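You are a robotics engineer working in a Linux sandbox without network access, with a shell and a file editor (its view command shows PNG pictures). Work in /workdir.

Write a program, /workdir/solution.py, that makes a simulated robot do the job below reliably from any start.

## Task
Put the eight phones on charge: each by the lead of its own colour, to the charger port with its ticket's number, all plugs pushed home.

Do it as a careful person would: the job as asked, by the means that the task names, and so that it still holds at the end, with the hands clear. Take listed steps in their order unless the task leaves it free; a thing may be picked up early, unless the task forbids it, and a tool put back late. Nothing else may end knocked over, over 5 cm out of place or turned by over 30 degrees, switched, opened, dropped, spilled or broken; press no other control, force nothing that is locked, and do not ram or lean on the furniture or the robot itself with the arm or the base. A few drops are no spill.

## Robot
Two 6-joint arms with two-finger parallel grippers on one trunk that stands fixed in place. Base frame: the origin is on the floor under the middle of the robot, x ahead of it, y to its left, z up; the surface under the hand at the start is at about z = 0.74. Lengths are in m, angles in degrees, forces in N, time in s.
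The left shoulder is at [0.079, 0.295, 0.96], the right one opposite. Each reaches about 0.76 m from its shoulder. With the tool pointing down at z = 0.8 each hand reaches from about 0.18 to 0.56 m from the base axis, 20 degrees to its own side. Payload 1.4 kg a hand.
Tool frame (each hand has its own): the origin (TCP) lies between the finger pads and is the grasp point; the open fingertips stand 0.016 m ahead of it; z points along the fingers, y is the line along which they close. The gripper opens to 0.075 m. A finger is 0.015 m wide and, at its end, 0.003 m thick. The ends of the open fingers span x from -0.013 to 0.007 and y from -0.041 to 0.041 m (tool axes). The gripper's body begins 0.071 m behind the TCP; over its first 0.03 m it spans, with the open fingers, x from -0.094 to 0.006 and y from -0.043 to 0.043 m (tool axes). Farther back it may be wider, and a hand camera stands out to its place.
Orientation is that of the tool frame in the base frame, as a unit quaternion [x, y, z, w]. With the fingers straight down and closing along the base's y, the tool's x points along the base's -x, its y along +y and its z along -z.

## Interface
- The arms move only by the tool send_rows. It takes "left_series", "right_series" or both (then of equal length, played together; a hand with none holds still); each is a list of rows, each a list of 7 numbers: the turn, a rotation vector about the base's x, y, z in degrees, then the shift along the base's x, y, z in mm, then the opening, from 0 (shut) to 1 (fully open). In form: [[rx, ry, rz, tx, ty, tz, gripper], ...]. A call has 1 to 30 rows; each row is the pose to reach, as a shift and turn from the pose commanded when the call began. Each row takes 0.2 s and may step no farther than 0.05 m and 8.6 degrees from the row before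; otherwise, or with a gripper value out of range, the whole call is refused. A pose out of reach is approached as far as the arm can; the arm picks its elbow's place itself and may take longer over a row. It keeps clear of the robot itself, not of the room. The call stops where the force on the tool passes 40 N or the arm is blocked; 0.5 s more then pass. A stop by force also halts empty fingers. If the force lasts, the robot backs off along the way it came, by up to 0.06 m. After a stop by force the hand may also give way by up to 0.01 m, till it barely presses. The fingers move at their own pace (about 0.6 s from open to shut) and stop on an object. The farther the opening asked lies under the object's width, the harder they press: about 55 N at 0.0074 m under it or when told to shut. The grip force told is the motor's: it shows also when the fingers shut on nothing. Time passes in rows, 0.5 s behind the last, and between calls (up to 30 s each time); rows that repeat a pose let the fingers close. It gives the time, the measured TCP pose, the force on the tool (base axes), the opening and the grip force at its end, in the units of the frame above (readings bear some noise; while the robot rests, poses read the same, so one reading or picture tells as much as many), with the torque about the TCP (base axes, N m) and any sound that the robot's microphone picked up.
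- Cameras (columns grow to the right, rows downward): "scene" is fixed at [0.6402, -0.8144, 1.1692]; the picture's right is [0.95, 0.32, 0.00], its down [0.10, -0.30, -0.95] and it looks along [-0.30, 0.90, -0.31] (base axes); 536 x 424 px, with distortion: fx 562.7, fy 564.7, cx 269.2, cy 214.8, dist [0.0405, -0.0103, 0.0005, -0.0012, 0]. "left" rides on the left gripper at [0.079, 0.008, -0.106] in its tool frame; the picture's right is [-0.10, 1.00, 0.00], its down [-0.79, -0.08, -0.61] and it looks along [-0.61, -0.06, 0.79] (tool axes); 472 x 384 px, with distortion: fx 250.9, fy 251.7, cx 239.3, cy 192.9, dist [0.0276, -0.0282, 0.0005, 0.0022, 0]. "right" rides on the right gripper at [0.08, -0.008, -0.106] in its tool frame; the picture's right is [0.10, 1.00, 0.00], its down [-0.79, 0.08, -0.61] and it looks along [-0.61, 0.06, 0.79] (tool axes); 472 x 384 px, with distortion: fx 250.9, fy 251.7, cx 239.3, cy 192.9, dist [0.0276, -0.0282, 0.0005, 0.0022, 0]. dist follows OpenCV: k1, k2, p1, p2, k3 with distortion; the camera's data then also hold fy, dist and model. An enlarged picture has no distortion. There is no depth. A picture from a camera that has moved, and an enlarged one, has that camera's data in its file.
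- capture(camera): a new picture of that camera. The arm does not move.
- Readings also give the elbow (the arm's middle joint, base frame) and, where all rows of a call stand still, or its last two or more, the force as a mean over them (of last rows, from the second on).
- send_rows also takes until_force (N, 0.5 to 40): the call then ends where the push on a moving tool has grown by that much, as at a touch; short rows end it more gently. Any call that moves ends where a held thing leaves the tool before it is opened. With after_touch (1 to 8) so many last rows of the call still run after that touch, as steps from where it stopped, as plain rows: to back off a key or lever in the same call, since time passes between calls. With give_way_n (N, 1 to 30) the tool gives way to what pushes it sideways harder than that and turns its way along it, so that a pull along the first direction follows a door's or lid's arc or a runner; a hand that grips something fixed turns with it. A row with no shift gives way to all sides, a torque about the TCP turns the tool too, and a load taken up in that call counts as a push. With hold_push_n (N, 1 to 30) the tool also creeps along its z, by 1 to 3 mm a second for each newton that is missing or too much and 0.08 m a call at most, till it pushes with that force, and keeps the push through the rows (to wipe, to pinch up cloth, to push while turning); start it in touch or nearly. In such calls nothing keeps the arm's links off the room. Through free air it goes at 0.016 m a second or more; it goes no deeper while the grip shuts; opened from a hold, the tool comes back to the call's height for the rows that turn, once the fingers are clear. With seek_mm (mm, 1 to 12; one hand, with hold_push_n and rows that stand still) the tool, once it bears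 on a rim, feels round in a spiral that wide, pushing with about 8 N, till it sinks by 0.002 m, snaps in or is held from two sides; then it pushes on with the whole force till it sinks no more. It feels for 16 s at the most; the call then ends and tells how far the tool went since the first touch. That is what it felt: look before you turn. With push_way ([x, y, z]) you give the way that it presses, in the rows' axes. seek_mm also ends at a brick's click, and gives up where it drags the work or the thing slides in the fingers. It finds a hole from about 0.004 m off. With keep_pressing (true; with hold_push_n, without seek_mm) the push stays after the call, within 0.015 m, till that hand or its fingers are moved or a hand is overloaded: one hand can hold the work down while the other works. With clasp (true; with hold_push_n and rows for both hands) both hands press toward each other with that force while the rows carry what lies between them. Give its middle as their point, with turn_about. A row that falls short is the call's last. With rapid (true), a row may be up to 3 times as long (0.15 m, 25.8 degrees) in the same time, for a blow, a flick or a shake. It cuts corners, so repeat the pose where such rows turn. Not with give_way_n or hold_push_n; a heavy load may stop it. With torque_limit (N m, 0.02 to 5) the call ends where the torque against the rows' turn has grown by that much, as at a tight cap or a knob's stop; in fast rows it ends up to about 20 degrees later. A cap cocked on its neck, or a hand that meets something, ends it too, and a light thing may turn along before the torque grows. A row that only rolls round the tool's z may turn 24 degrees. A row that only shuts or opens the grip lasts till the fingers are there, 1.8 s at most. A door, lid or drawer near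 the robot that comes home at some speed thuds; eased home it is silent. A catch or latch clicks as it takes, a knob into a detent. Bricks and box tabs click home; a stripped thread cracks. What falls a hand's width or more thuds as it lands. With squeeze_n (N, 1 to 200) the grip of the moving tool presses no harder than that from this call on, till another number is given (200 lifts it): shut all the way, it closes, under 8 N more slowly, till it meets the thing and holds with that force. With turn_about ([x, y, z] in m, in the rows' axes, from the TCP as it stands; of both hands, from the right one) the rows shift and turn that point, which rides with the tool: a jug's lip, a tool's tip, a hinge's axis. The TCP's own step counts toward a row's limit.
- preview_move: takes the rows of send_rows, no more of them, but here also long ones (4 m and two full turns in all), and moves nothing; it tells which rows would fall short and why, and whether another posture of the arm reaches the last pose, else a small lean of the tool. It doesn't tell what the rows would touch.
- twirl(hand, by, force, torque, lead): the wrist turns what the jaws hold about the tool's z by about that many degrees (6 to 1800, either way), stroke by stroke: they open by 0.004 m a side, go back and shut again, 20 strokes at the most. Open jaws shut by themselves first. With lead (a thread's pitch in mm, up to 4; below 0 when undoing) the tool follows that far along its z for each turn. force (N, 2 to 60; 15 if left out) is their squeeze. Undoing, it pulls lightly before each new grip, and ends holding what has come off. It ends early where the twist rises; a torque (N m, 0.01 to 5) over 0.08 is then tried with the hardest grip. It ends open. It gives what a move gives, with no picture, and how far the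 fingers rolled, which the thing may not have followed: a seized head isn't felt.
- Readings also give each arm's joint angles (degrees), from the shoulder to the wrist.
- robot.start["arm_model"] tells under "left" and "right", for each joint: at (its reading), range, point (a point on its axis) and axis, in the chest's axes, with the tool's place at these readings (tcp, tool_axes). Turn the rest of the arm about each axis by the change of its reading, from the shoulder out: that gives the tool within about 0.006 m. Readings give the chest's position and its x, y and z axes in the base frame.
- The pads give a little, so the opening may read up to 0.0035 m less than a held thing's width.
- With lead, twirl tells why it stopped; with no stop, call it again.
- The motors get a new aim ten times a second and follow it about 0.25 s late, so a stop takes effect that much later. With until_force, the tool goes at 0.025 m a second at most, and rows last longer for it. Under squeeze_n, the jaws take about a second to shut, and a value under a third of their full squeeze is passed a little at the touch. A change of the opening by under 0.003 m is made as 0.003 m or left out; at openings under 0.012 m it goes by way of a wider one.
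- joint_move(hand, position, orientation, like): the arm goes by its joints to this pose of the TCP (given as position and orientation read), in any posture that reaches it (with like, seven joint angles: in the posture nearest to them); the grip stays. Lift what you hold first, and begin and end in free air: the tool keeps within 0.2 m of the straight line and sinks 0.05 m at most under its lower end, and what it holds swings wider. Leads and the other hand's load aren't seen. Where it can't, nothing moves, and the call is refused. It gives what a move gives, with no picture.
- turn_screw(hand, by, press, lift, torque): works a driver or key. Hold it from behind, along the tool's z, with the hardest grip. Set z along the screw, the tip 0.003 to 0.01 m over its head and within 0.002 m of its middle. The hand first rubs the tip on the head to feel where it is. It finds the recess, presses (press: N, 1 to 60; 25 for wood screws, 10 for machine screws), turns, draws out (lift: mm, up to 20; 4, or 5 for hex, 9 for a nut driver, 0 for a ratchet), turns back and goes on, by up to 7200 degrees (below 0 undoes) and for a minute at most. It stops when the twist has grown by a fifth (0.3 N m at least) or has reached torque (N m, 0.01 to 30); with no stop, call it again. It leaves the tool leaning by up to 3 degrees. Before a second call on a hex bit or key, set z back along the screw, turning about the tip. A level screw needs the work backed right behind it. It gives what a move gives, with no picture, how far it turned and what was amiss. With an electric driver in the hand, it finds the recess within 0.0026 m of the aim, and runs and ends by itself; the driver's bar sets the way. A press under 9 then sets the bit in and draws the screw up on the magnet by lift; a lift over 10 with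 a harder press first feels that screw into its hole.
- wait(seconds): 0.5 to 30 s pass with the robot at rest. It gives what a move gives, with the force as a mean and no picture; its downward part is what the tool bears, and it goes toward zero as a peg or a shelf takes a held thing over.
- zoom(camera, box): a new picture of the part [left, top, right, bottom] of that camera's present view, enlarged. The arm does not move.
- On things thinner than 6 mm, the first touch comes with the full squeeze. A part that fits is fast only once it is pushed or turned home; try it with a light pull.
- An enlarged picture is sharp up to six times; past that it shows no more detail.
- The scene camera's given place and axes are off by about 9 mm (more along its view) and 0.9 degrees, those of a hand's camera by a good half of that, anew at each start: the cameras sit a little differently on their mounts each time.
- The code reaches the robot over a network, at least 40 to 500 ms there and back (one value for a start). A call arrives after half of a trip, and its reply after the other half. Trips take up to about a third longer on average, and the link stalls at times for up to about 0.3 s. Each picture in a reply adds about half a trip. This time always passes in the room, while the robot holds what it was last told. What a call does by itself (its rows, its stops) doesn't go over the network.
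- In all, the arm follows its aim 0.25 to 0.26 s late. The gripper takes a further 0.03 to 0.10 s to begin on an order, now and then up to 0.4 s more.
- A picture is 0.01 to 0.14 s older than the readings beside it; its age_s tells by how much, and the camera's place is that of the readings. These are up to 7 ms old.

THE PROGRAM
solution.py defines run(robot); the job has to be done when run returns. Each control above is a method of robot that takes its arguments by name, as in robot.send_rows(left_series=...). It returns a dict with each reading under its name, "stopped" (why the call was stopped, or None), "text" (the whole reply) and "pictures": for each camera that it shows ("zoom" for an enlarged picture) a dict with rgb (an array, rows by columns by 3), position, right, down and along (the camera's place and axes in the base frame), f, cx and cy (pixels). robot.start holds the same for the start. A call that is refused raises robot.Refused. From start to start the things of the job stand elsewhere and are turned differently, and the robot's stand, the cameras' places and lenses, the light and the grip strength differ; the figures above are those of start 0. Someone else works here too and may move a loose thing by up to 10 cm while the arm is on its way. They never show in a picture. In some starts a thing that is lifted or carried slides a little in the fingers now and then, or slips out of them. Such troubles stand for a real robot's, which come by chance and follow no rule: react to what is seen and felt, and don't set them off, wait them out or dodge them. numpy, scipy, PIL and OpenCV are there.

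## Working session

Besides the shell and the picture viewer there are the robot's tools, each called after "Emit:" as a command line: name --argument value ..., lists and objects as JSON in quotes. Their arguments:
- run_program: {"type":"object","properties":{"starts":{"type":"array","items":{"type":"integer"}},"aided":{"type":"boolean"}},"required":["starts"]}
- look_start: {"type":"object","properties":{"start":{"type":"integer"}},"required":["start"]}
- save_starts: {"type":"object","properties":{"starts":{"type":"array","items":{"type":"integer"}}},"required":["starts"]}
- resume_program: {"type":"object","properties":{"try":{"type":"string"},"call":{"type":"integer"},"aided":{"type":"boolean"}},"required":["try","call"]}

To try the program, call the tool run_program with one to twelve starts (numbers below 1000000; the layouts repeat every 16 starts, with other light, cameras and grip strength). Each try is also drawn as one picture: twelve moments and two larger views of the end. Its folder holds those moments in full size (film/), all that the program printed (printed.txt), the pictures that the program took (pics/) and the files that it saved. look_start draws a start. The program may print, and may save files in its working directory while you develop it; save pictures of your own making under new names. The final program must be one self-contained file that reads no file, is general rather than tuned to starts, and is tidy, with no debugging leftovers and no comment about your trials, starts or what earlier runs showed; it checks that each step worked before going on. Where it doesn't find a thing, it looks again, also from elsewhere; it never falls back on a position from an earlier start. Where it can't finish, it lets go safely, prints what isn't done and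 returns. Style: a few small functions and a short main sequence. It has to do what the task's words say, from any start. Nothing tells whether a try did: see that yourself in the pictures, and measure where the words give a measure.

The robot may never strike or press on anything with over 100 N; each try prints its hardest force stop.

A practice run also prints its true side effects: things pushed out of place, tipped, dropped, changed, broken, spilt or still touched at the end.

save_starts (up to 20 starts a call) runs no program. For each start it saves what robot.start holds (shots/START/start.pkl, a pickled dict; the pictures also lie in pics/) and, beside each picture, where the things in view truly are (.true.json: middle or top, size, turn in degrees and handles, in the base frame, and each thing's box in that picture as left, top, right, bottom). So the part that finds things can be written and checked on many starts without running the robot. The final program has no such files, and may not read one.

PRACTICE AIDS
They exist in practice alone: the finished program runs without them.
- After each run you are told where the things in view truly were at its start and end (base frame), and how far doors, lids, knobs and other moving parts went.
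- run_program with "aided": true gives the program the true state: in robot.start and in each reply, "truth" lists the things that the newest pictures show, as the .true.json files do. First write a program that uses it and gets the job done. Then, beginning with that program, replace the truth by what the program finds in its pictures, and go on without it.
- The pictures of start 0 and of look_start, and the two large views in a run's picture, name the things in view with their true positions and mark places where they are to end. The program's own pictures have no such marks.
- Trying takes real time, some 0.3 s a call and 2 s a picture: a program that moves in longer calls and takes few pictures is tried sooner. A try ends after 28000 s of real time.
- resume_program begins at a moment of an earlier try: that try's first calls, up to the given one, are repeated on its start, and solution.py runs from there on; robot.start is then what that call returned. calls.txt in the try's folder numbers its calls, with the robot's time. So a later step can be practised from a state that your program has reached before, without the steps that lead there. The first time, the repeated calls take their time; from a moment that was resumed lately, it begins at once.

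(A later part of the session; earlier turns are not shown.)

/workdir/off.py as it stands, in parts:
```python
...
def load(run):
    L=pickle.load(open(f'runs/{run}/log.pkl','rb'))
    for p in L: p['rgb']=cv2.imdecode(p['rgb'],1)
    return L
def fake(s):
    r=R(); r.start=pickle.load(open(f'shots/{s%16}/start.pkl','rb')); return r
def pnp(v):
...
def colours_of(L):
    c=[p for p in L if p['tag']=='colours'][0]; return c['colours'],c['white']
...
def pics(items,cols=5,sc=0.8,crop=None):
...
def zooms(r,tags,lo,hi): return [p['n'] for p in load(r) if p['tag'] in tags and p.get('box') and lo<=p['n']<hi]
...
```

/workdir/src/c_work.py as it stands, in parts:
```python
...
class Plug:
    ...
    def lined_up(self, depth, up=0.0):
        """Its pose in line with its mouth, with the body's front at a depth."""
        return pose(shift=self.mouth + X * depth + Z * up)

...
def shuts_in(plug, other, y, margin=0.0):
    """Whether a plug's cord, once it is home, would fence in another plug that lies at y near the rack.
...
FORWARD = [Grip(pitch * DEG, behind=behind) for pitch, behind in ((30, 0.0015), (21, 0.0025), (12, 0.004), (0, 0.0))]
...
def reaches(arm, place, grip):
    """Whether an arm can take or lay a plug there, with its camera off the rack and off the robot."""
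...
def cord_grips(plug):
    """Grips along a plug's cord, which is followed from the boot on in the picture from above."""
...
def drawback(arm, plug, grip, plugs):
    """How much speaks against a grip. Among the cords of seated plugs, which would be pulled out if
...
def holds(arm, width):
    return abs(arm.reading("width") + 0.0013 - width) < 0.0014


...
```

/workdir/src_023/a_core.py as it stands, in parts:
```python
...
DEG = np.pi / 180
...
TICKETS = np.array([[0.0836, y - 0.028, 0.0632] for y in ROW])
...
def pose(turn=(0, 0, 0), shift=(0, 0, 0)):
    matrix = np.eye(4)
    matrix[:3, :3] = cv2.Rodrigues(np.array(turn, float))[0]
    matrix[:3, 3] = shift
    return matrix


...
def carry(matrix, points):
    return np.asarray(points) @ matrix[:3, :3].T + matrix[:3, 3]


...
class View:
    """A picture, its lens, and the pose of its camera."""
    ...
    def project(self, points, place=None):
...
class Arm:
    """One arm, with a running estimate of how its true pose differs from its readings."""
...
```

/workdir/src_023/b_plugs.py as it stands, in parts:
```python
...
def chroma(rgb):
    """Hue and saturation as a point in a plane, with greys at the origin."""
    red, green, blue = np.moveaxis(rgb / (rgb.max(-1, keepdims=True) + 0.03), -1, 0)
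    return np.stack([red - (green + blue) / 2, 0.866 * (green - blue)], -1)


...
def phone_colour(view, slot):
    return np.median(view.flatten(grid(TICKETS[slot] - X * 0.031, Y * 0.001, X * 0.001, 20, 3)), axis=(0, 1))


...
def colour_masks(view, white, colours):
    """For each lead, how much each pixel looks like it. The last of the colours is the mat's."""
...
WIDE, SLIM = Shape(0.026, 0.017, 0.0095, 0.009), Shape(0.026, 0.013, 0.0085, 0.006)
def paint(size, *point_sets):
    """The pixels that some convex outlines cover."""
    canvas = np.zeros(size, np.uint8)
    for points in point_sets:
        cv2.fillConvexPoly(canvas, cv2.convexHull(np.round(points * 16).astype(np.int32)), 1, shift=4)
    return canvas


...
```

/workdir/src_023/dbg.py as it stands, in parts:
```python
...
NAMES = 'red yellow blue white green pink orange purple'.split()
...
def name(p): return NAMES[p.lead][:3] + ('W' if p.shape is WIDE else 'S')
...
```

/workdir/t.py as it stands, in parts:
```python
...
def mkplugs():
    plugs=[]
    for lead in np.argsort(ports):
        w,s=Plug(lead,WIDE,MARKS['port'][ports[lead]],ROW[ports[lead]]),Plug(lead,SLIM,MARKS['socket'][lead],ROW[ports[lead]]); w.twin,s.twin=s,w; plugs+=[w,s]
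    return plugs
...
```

```bash
cd /workdir && python3 summ.py 025_start100 025_start111 | cut -c1-300; for s in 101 107 108 109; do python3 summ.py 025_start$s | grep -a "<\|INSPECT\|P2[46]\[" | grep -av "BACK" | cut -c1-260; done;  python3 - <<'E'
from off import *
items=[]
for s in (100,101,107,108,109,111):
    r=f'025_start{s}'; items.append((r,[p['n'] for p in load(r) if p['tag']=='end']))
pics(items,cols=4,sc=0.85,crop=(0,130,472,340))
E
```

```text
## 025_start100
 bluW redW [104] yelW S.45 C.81 H.96 L.44~19 w15.6 h.92 h.97 P22!
[137] greS>greW S.86 G12/0/4 H.91 L1.0 w12.0 PUT(-49,-6,-30,r0)
 greW [184] pinS>pinW S.79 C1.0 G12/0/4 H1.0 L1.0 w12.0 PUT(-47,-93,-15,r0)
[202] pinW S.76 C1.0 G0/0/38r10 w1.3 PUT(-57,-50,-0,r0)
 whiW purW oraW [313] pinW:0.4 S.79 C1.0 H1.0 L1.0 w15.6 SNAG95 <"it wasn't taken cleanly")>
[330] pinW:0.7 S.78 C1.0 G0/0/30r35 w3.6 PUT(-77,-50,1,r0)
[343] yelS:0.8 S.51 C.92 H.96^2 L.89 w11.7 h.96 h.93 P20!
 oraS:0.9 [413] purS:0.9 S.7 C.81 G0/0/70r10 w1.6 PUT(-98,-296,-26,r0)
[426] redS:0.9 S.79 C.84 G0/-3/70r9 w1.3 PUT(-108,134,-28,r0)
[440] bluS:0.9 S.6 C.4~13 S.44 C.2 S.4 C.44 S.63 C.79^4 G0/17/30r29 w1.0 PUT(-47,273,13,r0)
[459] purS:1.2 S.88 C.95 G21/0/2 H.99~7 L.93 w12.0 h.96 h.86 P22!
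 redS:1.2 [527] bluS:1.2 S.54 C.38 S.43 C.41~8 S.41 C.38 S.46 C.44~9^2 S.43 C.38 S.41 C.17 S.49 C.41 S.42 C.4 S.38 C.22 S.54 C.32~8 S.41 C.42~9 S.4 C.4~9 S.57 C.24 S.56 C.23 S.42 C.42 S.4 C.4~12 G0/-17/77r14 w1.3 PUT(-88,235,25,r0)
 bluS:1.5 [605] pinW:2.5 S.81 C1.0 H1.0 L1.0 w15.9 SNAG89 <"it wasn't taken cleanly")>
[621] pinW:2.8 S.79 C1.0 G0/0/30r49 w3.9 PUT(-107,-30,1,r0)
 pinW:3.1 [666] pinS:0.8 S.73 C1.0
 greS:0.8 whiS:0.9 [739] pinS:0.9 S.63 C.85 G0/0/70r11 dn[-0.9,0.3,2.6] w1.6 PUT(-88,-116,-25,r0)
[753] pinS:1.2 S.82 C.98 H1.0 L1.0 w12.0 SNAG126 <"it wasn't taken cleanly")>
[770] pinS:1.5 S.87 C1.0 G0/-3/30r72 dn[-0.1,-0.2,3.4] w3.4 PUT(-138,-133,-81,r0)
[785] pinS:1.8 S.86 C.98 H1.0 L1.0 w11.7 SNAG120 <"it wasn't taken cleanly")>
[803] pinS:2.1 S.87 C.99 G0/-3/30r74 w3.6 PUT(-138,-113,-83,r0)
[818] pinS:2.4 S.77 C.98 H.98 L.99 w11.7 SNAG128 <"it wasn't taken cleanly")>
[834] pinS:2.7 S.76 C1.0 G0/-3/30r61 w1.6 PUT(-139,-83,-86,r0)
[847] pinS:3.0 S.81 C1.0 H1.0 L.99~2 w11.7 SNAG144 <"it wasn't taken cleanly")>
[864] pinS:3.3 S.81 C.98 G0/-3/30r64 w3.4 PUT(-140,-83,-88,r0)
 pinS:3.6 INSPECT -1.0 0.5 0.5 0.7 0.7 1.0 0.7 0.6 0.3 0.3 0.5 -0.1 0.5 0.4 0.3 0.2
## 025_start111
[44] bluW S.91 G12/0/4 H.99 L1.0 w16.0 h.8 h.75 P20!
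 redW yelW [136] pinS>pinW S.91 G12/0/4 H1.0 L1.0 w11.7 PUT(-47,-90,0,r0)
 (pinW) [153] greW S.73 C.99~15 G0/0/54r15 w1.4 PUT(-78,77,-15,r0)
 pinW whiW [233] purW S.91 G0/9/30r13 w4.3 PUT(-77,-210,0,r0)
 oraW greW:0.4 [310] purW:0.4 S.89 C.97
 redS:0.8 whiS:1.0 [382] greS:1.0 S.58 C.41~13 S.55 C.56~12 S.38 C.23 S.6 C.39~9^-2 S.48 C.39~13 S.42 C.26 S.68 C.69~10
[382] yelS:0.8 S.85 H.98 L.85 dn[-0.2,-2.4,5.4] w11.7 h.96 <[415] ['heard: pop']> h.96 P20!
INSPECT 0.3 0.6 0.7 0.4 1.4 1.8 <whis MISSING 0.16 d-5.1 y0.2> 0.4 <whiW LOOSE 0.99 d-0.9 y-10.3> -0.2
[450] whiW
INSPECT <whiW LOOSE 1.0 d-0.8 y-10.3>
w15.8 P26[8.9,-2.9,2.9]
[471] bluS:0.9 S.89 G0/-9/30r15 w3.5 PUT(-102,220,-50,r0)
[484] whiS:1.0 S.43 C.48 S.39 C.37^-2 S.41 C.46~8 S.41 C.38 S.39 C.25 S.4 C.41~8 S.42 C.37~6 S.4 C.31~15 S.4 C.36~8 S.48 C.43 S.42 C.38~11 S.42 C.34~7^-2 G0/-52/106r10 w0.0 <'its cord was missed')>
 bluS:1.2 [562] whiS:1.3 S.39 C.35~7^-2 S.41 C.36~8 S.46 C.37~18 S.38 C.37~6 S.42 C.43 S.4 C.49~5 S.39 C.29
[562] greS:0.9 S.65 C.84^4 <BACK whiS False> G0/-6/62r10 w0.0 <'its cord was missed')>
[606] whiS:1.6 S.39 C.36~6 S.42 C.38~9 S.47 C.36~10 S.38 C.31~8 S.42 C.35 S.4 C.36~8 S.39 C.31 S.38 C.37~11^-2 <"it wasn't found")>
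[640] whiS:1.9 S.39 C.42~6 S.6 C.33~8 S.6 C.33~8 S.6 C.32~9 S.39 C.33~7 S.46 C.38 S.4 C.37
[640] greS:0.9 S.66 C.77 <BACK whiS False> H.38~22 <'it has moved')>
 purW:1.9 (oraS:1.0) purS:0.8 [748] oraS:0.9 S.88 G0/6/30r10 w1.3 PUT(-126,-342,-70,r0)
 oraS:1.2 [792] whiS:2.2 S.39 C.36~7^-2 S.41 C.38~9 S.43 C.48 S.42 C.41 S.4 C.38~16 S.4 C.54~6^-2 S.39 C.32 S.38 C.32~13 G0/29/106r10 dn[-0.2,-1.5,3.8] w0.0 <'its cord was missed')>
[834] whiS:2.6 S.42 C.39 S.4 C.39~9 S.45 C.45 S.42 C.37~10 S.42 C.47~15 S.41 C.48 S.4 C.47 S.39 C.41 S.43 C.45 S.47 C.35~13 H.29~22 <'it has moved')>
[872] whiS:2.8 S.41 C.39^-2 S.41 C.42~8 S.43 C.48 S.42 C.38 S.42 C.47~16 S.4 C.35 H.32~13 <'it has moved')>
[908] whiS:3.1 S.41 C.37^-2 S.41 C.37^-2 S.42 C.4~8 S.46 C.37~16 S.43 C.38 S.42 C.49~16 S.39 C.39~13^2 S.41 C.35 H.3~14 <'it has moved')>
[946] whiS:3.4 S.39 C.38^-2 S.41 C.39~8 S.46 C.37~15 S.42 C.46 S.42 C.39~6^-2 S.41 C.47~16 S.4 C.34 H.32~13 <'it has moved')>
[983] whiS:3.7 S.39 C.38 S.49 C.37~8 S.42 C.38 S.42 C.5~15 S.41 C.35 H.31~14 <'it has moved')>
[1018] whiS:4.0 S.39 C.37 S.41 C.33~9 S.46 C.37~14 S.43 C.46 S.42 C.38~5^-2 S.42 C.46~16 S.42 C.35 S.38 C.41~17 H.32~12 <'it has moved')>
[1056] whiS:4.3 S.4 C.39^-2 S.63 C.31~9 S.63 C.32~9 S.63 C.32~9 S.46 C.36~15 S.38 C.36~8 S.42 C.38 S.42 C.46~16 S.38 C.32~15 S.41 C.34 H.31~13 <'it has moved')>
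[1096] whiS:4.6 S.41 C.37^-2 S.4 C.38^-2 S.63 C.32~9 S.42 C.32~6 S.46 C.37 S.42 C.48~5 S.42 C.39^-2 S.41 C.47~15 S.41 C.33 S.38 C.33~13 H.32~13 <'it has moved')>
[1136] pinS:4.8 S.84 G0/0/70r10 w1.4 PUT(-88,-104,-20,r0)
[1149] whiS:4.9 S.4 C.38 S.43 C.36 S.42 C.5 S.4 C.36 S.39 C.37~7^-2 S.39 C.25~9
 pinS:1.3 [1212] greS:4.8 S.8 C.79 G0/37/42r1 w0.0 <'its cord was missed')>
[1225] greS:1.1 S.84 C.84
[1225] whiS:4.9 S.82 C1.0 H1.0 L1.0 dn[-2.6,1.7,1.8] w11.7 h.98 h.89 P22!
[1261] greS:1.2 S.9 C.94 G0/11/62r13 w0.0 <'its cord was missed')>
[1273] greS:1.5 S.92 C.94 H.95^4 G21/0/2 H.86 L.87 w11.8 h.91 h.89 P20!
INSPECT 0.3 0.6 0.6 0.3 0.5 0.5 -0.6 0.2 0.4 0.1 0.4 0.5 0.3 0.5 -0.3 0.3
 greS:1.2 INSPECT 0.2 0.3 0.5 0.1 -1.2 -1.1 -1.0 -1.3 0.3 0.2 0.2 0.1 0.3 0.4 0.5 0.4
 bluS:1.2 INSPECT 0.1 0.2 0.3 0.2 0.3 0.3 0.3 0.5 0.5 0.5 0.5 0.3 0.4 0.4 0.7 0.5
 bluS:1.2 yelS:1.5 INSPECT 0.5 0.4 0.2 0.3 0.4 0.3 0.3 0.7 0.2 0.3 0.4 0.3 0.4 0.5 0.8 0.5
 yelS:1.3 greS:0.8 whiS:1.2 INSPECT 0.4 0.3 0.4 0.2 0.3 0.3 0.4 0.4 0.2 0.2 0.0 0.1 0.3 0.4 0.6 0.4
```

View /workdir/v/a.png

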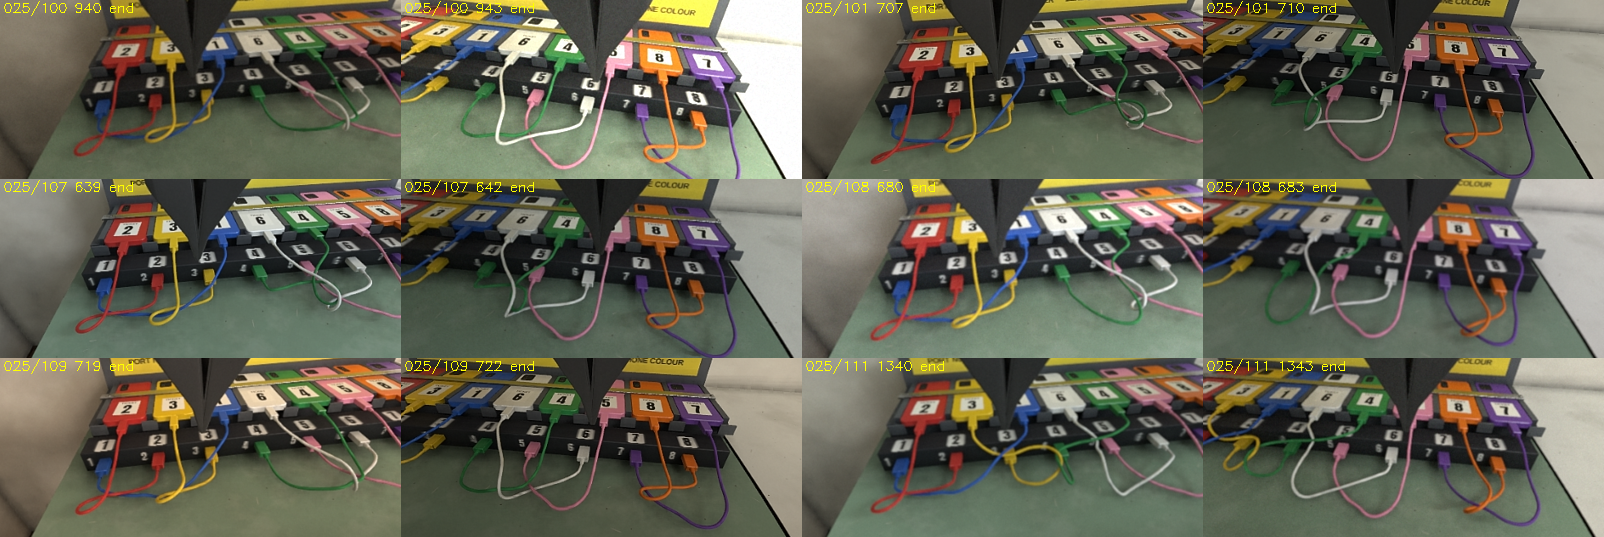

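```bash
cd /workdir && python3 - <<'E'
from off import *
a=zooms('025_start100',('snag',),313,331)+zooms('025_start100',('snag',),753,770)+zooms('025_start100',('table',),440,450)[:1]+zooms('025_start100',('table',),527,575)[:3]
r='025_start111'
T=zooms(r,('table',),0,9999)
def first(n,k=1): return [t for t in T if t>n][:k]
b=first(153)+first(290)+first(345)+first(382)+[t for t in T if t<408][-1:]+[p['n'] for p in load(r) if 410<=p['n']<=419 and not p.get('box')][-1:]+first(484,5)+first(1136)+first(1149)+first(1225,2)
pics([('025_start100',a),(r,b)],cols=6,sc=0.6)
E
```

```text
(no output)
```

View /workdir/v/a.png

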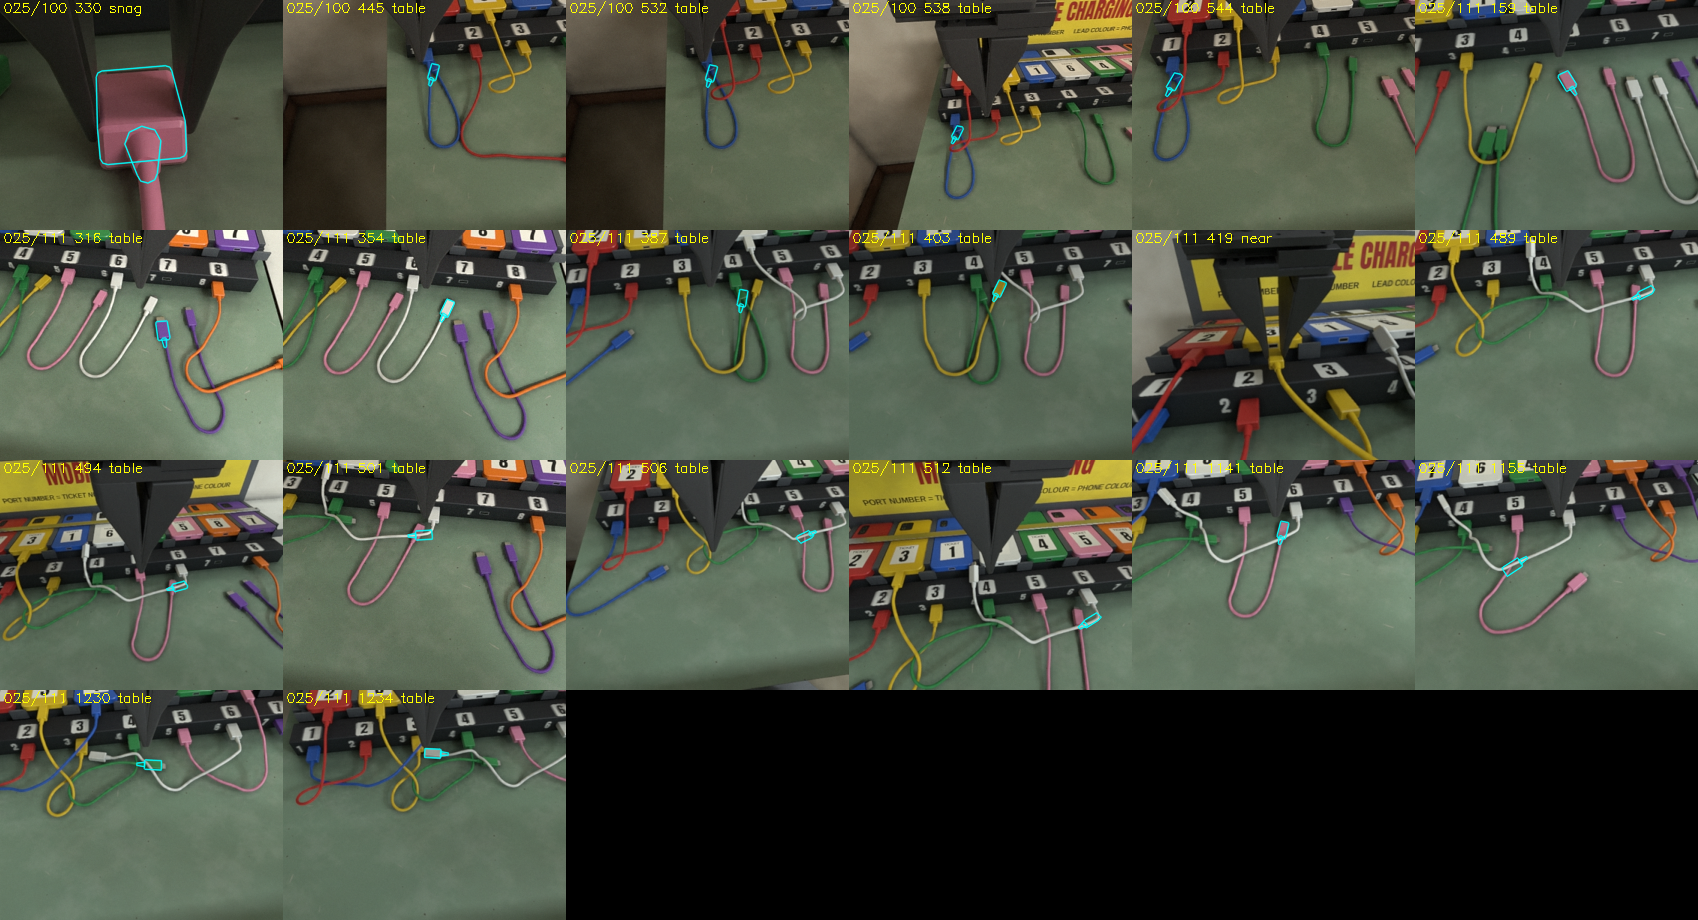

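```bash
cd /workdir && cat > t14.py <<'E'
from off import *
from t import mkplugs
import re,glob
items=[]
for d in sorted(glob.glob('runs/02[345]*/log.pkl')):
    r=d.split('/')[1]; P={name(p):p for p in mkplugs()}; H=set(); pos={}; ns=[]; out=[]
    T=zooms(r,('table',),0,9999); L={p['n']:p for p in load(r) if 'n' in p}
    for l in open(f'runs/{r}/notes.txt'):
        w=l.split()
        if not w: continue
        if w[0]=='==': ck=int(w[2]); done=False
        if w[0]=='PLUG': c=w[1][:3]+w[2][0].upper()
        if w[0]=='BACK': c=w[1]
        if w[0]=='push' and w[-1]=='True': H.add(c)
        if w[0]=='inspect' and w[4]=='MISSING': H.discard(w[1][:3]+w[2].upper())
        if w[0] in('search','see'):
            v=re.findall(r'\[.*?\]',l); pos[c]=carry(pose(np.array(eval(v[0]))*DEG,np.array(eval(v[1]))/1000),-X*0.013)
        if w[0]=='grip' and int(w[4])<10 and c not in H and not done and w[6]!='False':
            m=pos[c]; done=True
            F=[h for h in H if h[3]=='S' and h[:3]!=c[:3] and shuts_in(P[h],P[c],m[1]) and m[0]>-0.105]
            if F:
                t=[n for n in T if n>ck and L[n].get('lead')==P[c].lead][0]; ns.append(t); out.append(f'{t}{c}<{F} {m[0]*1000:.0f},{m[1]*1000:.0f} r{w[6]}')
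    if ns: items.append((r,ns)); print(r,' | '.join(out))
pics(items,cols=7,sc=0.62,crop=(40,0,432,290))
E
python3 t14.py; python3 - <<'E'
from off import *
for r in ('025_start100','025_start101','025_start111'):
    C,W=colours_of(load(r)); print(r,np.round(chroma(C[[3,5]]),2).tolist(),W)
L=load('025_start100'); C,W=colours_of(L); p=[p for p in L if p.get('n')==330][0]; print(chroma(np.median(p['rgb'][170:230,200:280],axis=(0,1))/W[p['side']]),p['side'])
E
```

```text
023_start64 523whiS<['pinS'] -43,-184 r17.0
023_start65 517greW<['yelS'] -94,113 r19.4 | 559greW<['redS'] -87,221 r10.6 | 686purS<['oraS'] -86,-278 r19.8 | 768greS<['bluS'] -78,106 r29.4
023_start83 301purS<['oraS'] -92,-270 r21.8 | 555whiS<['pinS'] -35,-178 r18.8 | 600greS<['yelS'] -97,118 r34.8 | 645bluS<['redS'] -102,216 r17.6
023_start87 571pinS<['greS'] -54,-85 r27.9 | 637bluS<['yelS', 'redS'] -102,211 r16.8
023_start88 530greS<['yelS'] -104,110 r47.2 | 588whiS<['purS'] -73,-193 r18.6
023_start89 372purS<['oraS'] -103,-287 r41.0 | 607whiS<['pinS'] -30,-165 r15.0 | 639greS<['whiS'] -62,30 r51.6 | 684bluS<['redS'] -70,214 r7.2 | 717greS<['whiS'] -69,16 r40.7 | 734greS<['whiS'] -57,14 r36.7
024_start81 447greW<['yelS'] -93,112 r19.7 | 463greW<['yelS'] -94,112 r20.7 | 479greW<['yelS'] -92,112 r21.8 | 521greW<['redS'] -96,217 r20.6 | 664greS<['bluS'] -68,108 r20.5
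024_start82 575whiS<['pinS'] -49,-182 r20.0
024_start86 321greW<['yelS'] -97,126 r29.2 | 383redS<['yelS'] -32,158 r16.6 | 599whiS<['purS'] -95,-194 r27.5
024_start90 523whiS<['pinS'] -37,-177 r21.4
025_start101 471purS<['oraS'] -88,-275 r18.2 | 649greS<['bluS'] -48,87 r32.8
025_start107 503whiS<['pinS'] -36,-175 r22.0
025_start108 445whiS<['pinS'] -33,-173 r23.6
025_start109 660whiS<['pinS'] -32,-171 r23.1
025_start111 403yelS<['whiS'] -17,4 r11.4 | 534bluS<['redS'] -99,217 r33.1 | 1234whiS<['bluS'] -22,99 r15.4 | 1278greS<['whiS'] -52,13 r14.1
025_start100 [[0.02, 0.02], [0.02, -0.13]] {'left': array([163.92343, 156.86739, 140.26212], dtype=float32), 'right': array([252.43594, 250.66914, 231.07422], dtype=float32)}
025_start101 [[0.02, 0.02], [0.28, -0.1]] {'left': array([202.7336 , 197.85782, 180.69766], dtype=float32), 'right': array([171.08751, 168.99277, 159.15547], dtype=float32)}
025_start111 [[0.02, 0.02], [0.29, -0.1]] {'left': array([181.23555, 184.73087, 175.7203 ], dtype=float32), 'right': array([169.86876, 167.31807, 157.51447], dtype=float32)}
[ 0.29674178 -0.09107565] left
```

View /workdir/v/a.png

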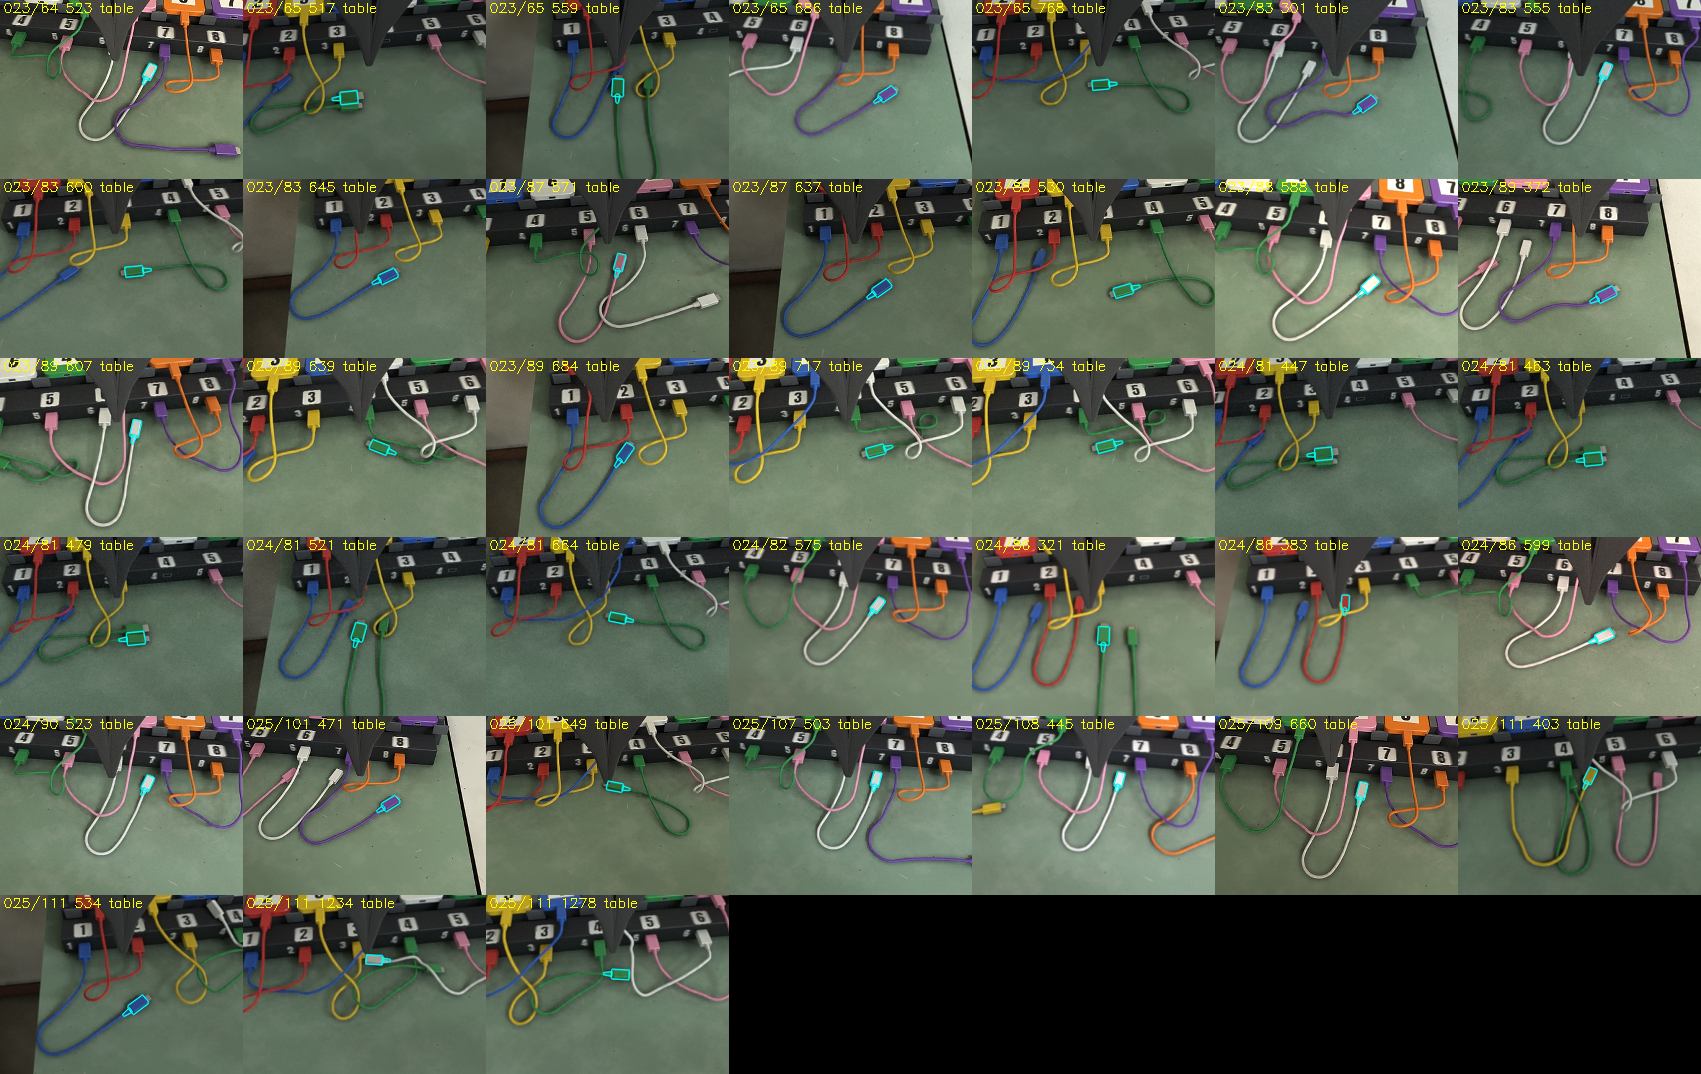

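```bash
cd /workdir && cat > t15.py <<'E'
from off import *
from t import mkplugs
import glob
rows=[]
for d in sorted(glob.glob('runs/0[12][1-9]*/log.pkl')):
    r=d.split('/')[1]
    if r[:3] not in('019','021','023','024','025'): continue
    L=[p for p in pickle.load(open(d,'rb')) if p['tag']=='colours' or (p['tag']=='' and not p.get('box'))]
    for p in L: p['rgb']=cv2.imdecode(p['rgb'],1)
    C,W=colours_of(L); looks=[]
    for p in L[:-1][-4:]:
        v=View(p,p['place']); pnp(v); looks.append((p['side'],v))
    out=[]
    for side in('left','right'):
        c=[]
        for slot in range(8):
            o,v=min(looks,key=lambda k:abs(k[1].place[1,3]-TICKETS[slot][1])+0.19*(k[0]!=side))
            c.append(phone_colour(v,slot)/W[o])
        out.append(np.round(100*np.linalg.norm(chroma(np.array(c))-chroma(C[:8]),axis=1)).astype(int))
    print(r[:3],r[9:],[int(W[s].max()) for s in W],*out, [k[0][0] for k in looks][2])
E
python3 t15.py | awk 'NR%2==0 || /100/' ; python3 - <<'E'
from off import *
from t import mkplugs
L=load('025_start111'); C,W=colours_of(L); s=[p for p in L if p.get('n')==403][0]; P={name(p):p for p in mkplugs()}
for n in 'bluW redW yelW pinW whiW oraW greW redS whiS'.split(): P[n].home=True; P[n].place=P[n].lined_up(0)
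v=View(s,s['place']); ms=colour_masks(v,W[s['side']],C); p=P['yelS']; p.place=s['plug']; p.from_above=(v,ms)
a=Arm(fake(111),'left'); a.state=s['state']
print([(round(g.behind*1000),round(g.turn/DEG),round(float(drawback(a,p,g,list(P.values()))),2),bool(reaches(a,p.place,g))) for g in FORWARD[:1]+cord_grips(p)])
E
```

```text
019 43 [209, 164] [0 0 1 1 3 3 2 0] [0 0 9 6 1 2 2 0] r
019 49 [175, 164] [0 0 0 0 4 3 1 0] [ 0  0 10  8  1  3  1  0] r
019 54 [203, 178] [1 1 0 0 4 8 4 1] [1 1 8 7 1 9 4 1] r
019 57 [165, 159] [ 1  1  1  1  0  2  4 10] [1 1 1 1 7 6 2 1] l
021 64 [175, 154] [1 1 1 1 1 2 3 8] [1 1 1 1 6 9 3 0] l
021 67 [210, 155] [0 0 0 1 1 1 5 7] [0 0 0 1 4 4 1 0] l
021 71 [191, 164] [1 1 1 0 6 5 2 0] [1 1 8 5 1 3 2 0] r
021 73 [163, 166] [1 2 1 2 1 3 3 8] [1 2 1 2 3 5 2 0] l
023 65 [175, 171] [1 0 1 1 3 3 2 1] [1 0 9 6 1 2 2 1] r
023 87 [169, 193] [0 1 1 1 5 5 1 1] [0 1 9 4 1 2 1 1] r
023 89 [184, 184] [1 1 1 3 1 2 4 9] [1 1 1 3 4 5 3 1] l
024 82 [213, 159] [1 1 1 1 4 3 2 0] [1 1 7 5 2 3 2 0] r
024 90 [213, 182] [0 1 0 0 3 3 4 1] [0 1 7 6 1 4 4 1] r
025 100 [163, 252] [ 1  1  0  0  5 30 21  1] [ 1  1  9  6  0 25 21  1] r
025 101 [202, 171] [1 0 1 0 4 3 1 1] [1 0 9 7 1 3 1 1] r
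025 108 [179, 183] [1 1 1 3 1 1 4 6] [1 1 1 3 7 7 2 1] l
025 111 [184, 169] [0 1 1 1 5 4 1 1] [0 1 8 5 1 1 1 1] r
[(2, 0, 0.4, True), (30, 0, 8.55, True), (38, 9, 36.7, True), (54, 6, 4.93, True), (62, 6, 0.84, True), (70, 3, 0.66, True), (78, 6, 0.63, True), (86, 9, 0.69, True), (94, 9, 0.74, True), (101, 14, 0.79, True), (109, 14, 0.81, True)]
```

```bash
cd /workdir && python3 - <<'E'
from off import *
L=load('025_start100'); ns=[p['n'] for p in L if p['tag']=='' and p['side']=='right']
print(ns); pics([('025_start100',ns[-6:]+zooms('025_start100',('table','check'),413,426)[:2]+zooms('025_start100',('inspect',),900,950)[-6:-2])],cols=6,sc=0.55)
for p in L:
    if p.get('n') in ns[-6:]:
        v=View(p,p['place']); print(p['n'],[np.round(phone_colour(v,s)).tolist() for s in range(4,8) if v.holds(v.project(TICKETS[s]-X*0.031),10)])
E
```

```text
[11, 13, 14, 28, 29, 30, 32, 33, 34]
28 [[73.0, 152.0, 77.0], [254.0, 168.0, 183.0], [254.0, 149.0, 49.0]]
29 [[104.0, 216.0, 111.0]]
30 [[100.0, 208.0, 106.0], [254.0, 227.0, 248.0]]
32 [[66.0, 126.0, 63.0], [212.0, 129.0, 135.0], [254.0, 133.0, 37.0], [137.0, 93.0, 170.0]]
33 [[254.0, 189.0, 201.0], [255.0, 197.0, 59.0]]
34 [[254.0, 177.0, 52.0], [178.0, 121.0, 223.0]]
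```

View /workdir/v/a.png

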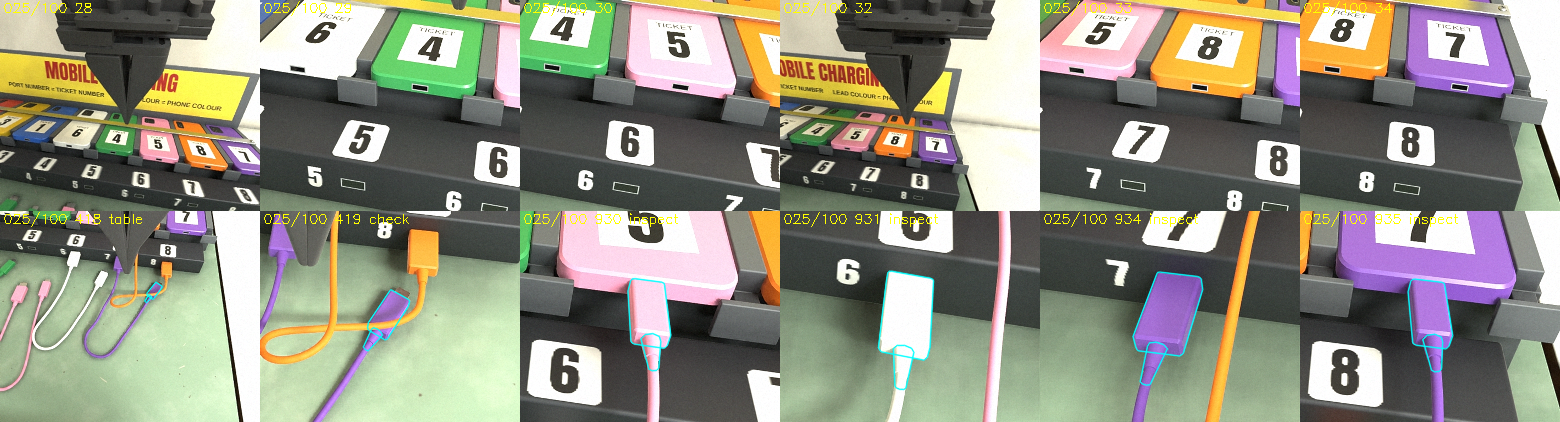

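```bash
cd /workdir && cat > t15.py <<'E'
from off import *
import glob
E={}
for d in sorted(glob.glob('runs/0[12][1-9]*/log.pkl')):
    r=d.split('/')[1]
    if r[:3] not in('019','021','023','024','025'): continue
    A=pickle.load(open(d,'rb')); L=[p for p in A if p['tag']=='colours' or (p['tag']=='' and not p.get('box'))]
    for p in L: p['rgb']=cv2.imdecode(p['rgb'],1)
    C,W=colours_of(L); c=[]
    for k,p in enumerate(L[:-1][-4:]):
        v=View(p,p['place']); pnp(v); c+=[phone_colour(v,2*k+j)/W[p['side']] for j in(0,1)]
    for p in A:
        if p['tag'] in('table','hover') and 'lead' in p and p['n']<500:
            p['rgb']=cv2.imdecode(p['rgb'],1); v=View(p,p['place']); m=paint(v.rgb.shape[:2],v.project(carry(p['plug'],(WIDE if p['wide'] else SLIM).body)))>0
            t=np.median(chroma(v.rgb[m]/W[p['side']]),0)
            E.setdefault((p['lead'],r),[]).append([np.linalg.norm(t-chroma(C[p['lead']])),np.linalg.norm(t-chroma(c[p['lead']]))])
for l in range(8):
    e=np.array([np.median(v,0) for k,v in E.items() if k[0]==l]); print(NAMES[l],'mean zoom/plain',e.mean(0).round(3),'max',e.max(0).round(3))
E
python3 t15.py
```

```text
red mean zoom/plain [0.041 0.043] max [0.05  0.054]
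yellow mean zoom/plain [0.062 0.066] max [0.076 0.084]
blue mean zoom/plain [0.013 0.014] max [0.036 0.032]
white mean zoom/plain [0.035 0.04 ] max [0.075 0.079]
green mean zoom/plain [0.054 0.059] max [0.076 0.077]
pink mean zoom/plain [0.033 0.042] max [0.257 0.057]
orange mean zoom/plain [0.059 0.069] max [0.096 0.152]
purple mean zoom/plain [0.022 0.022] max [0.044 0.035]
```

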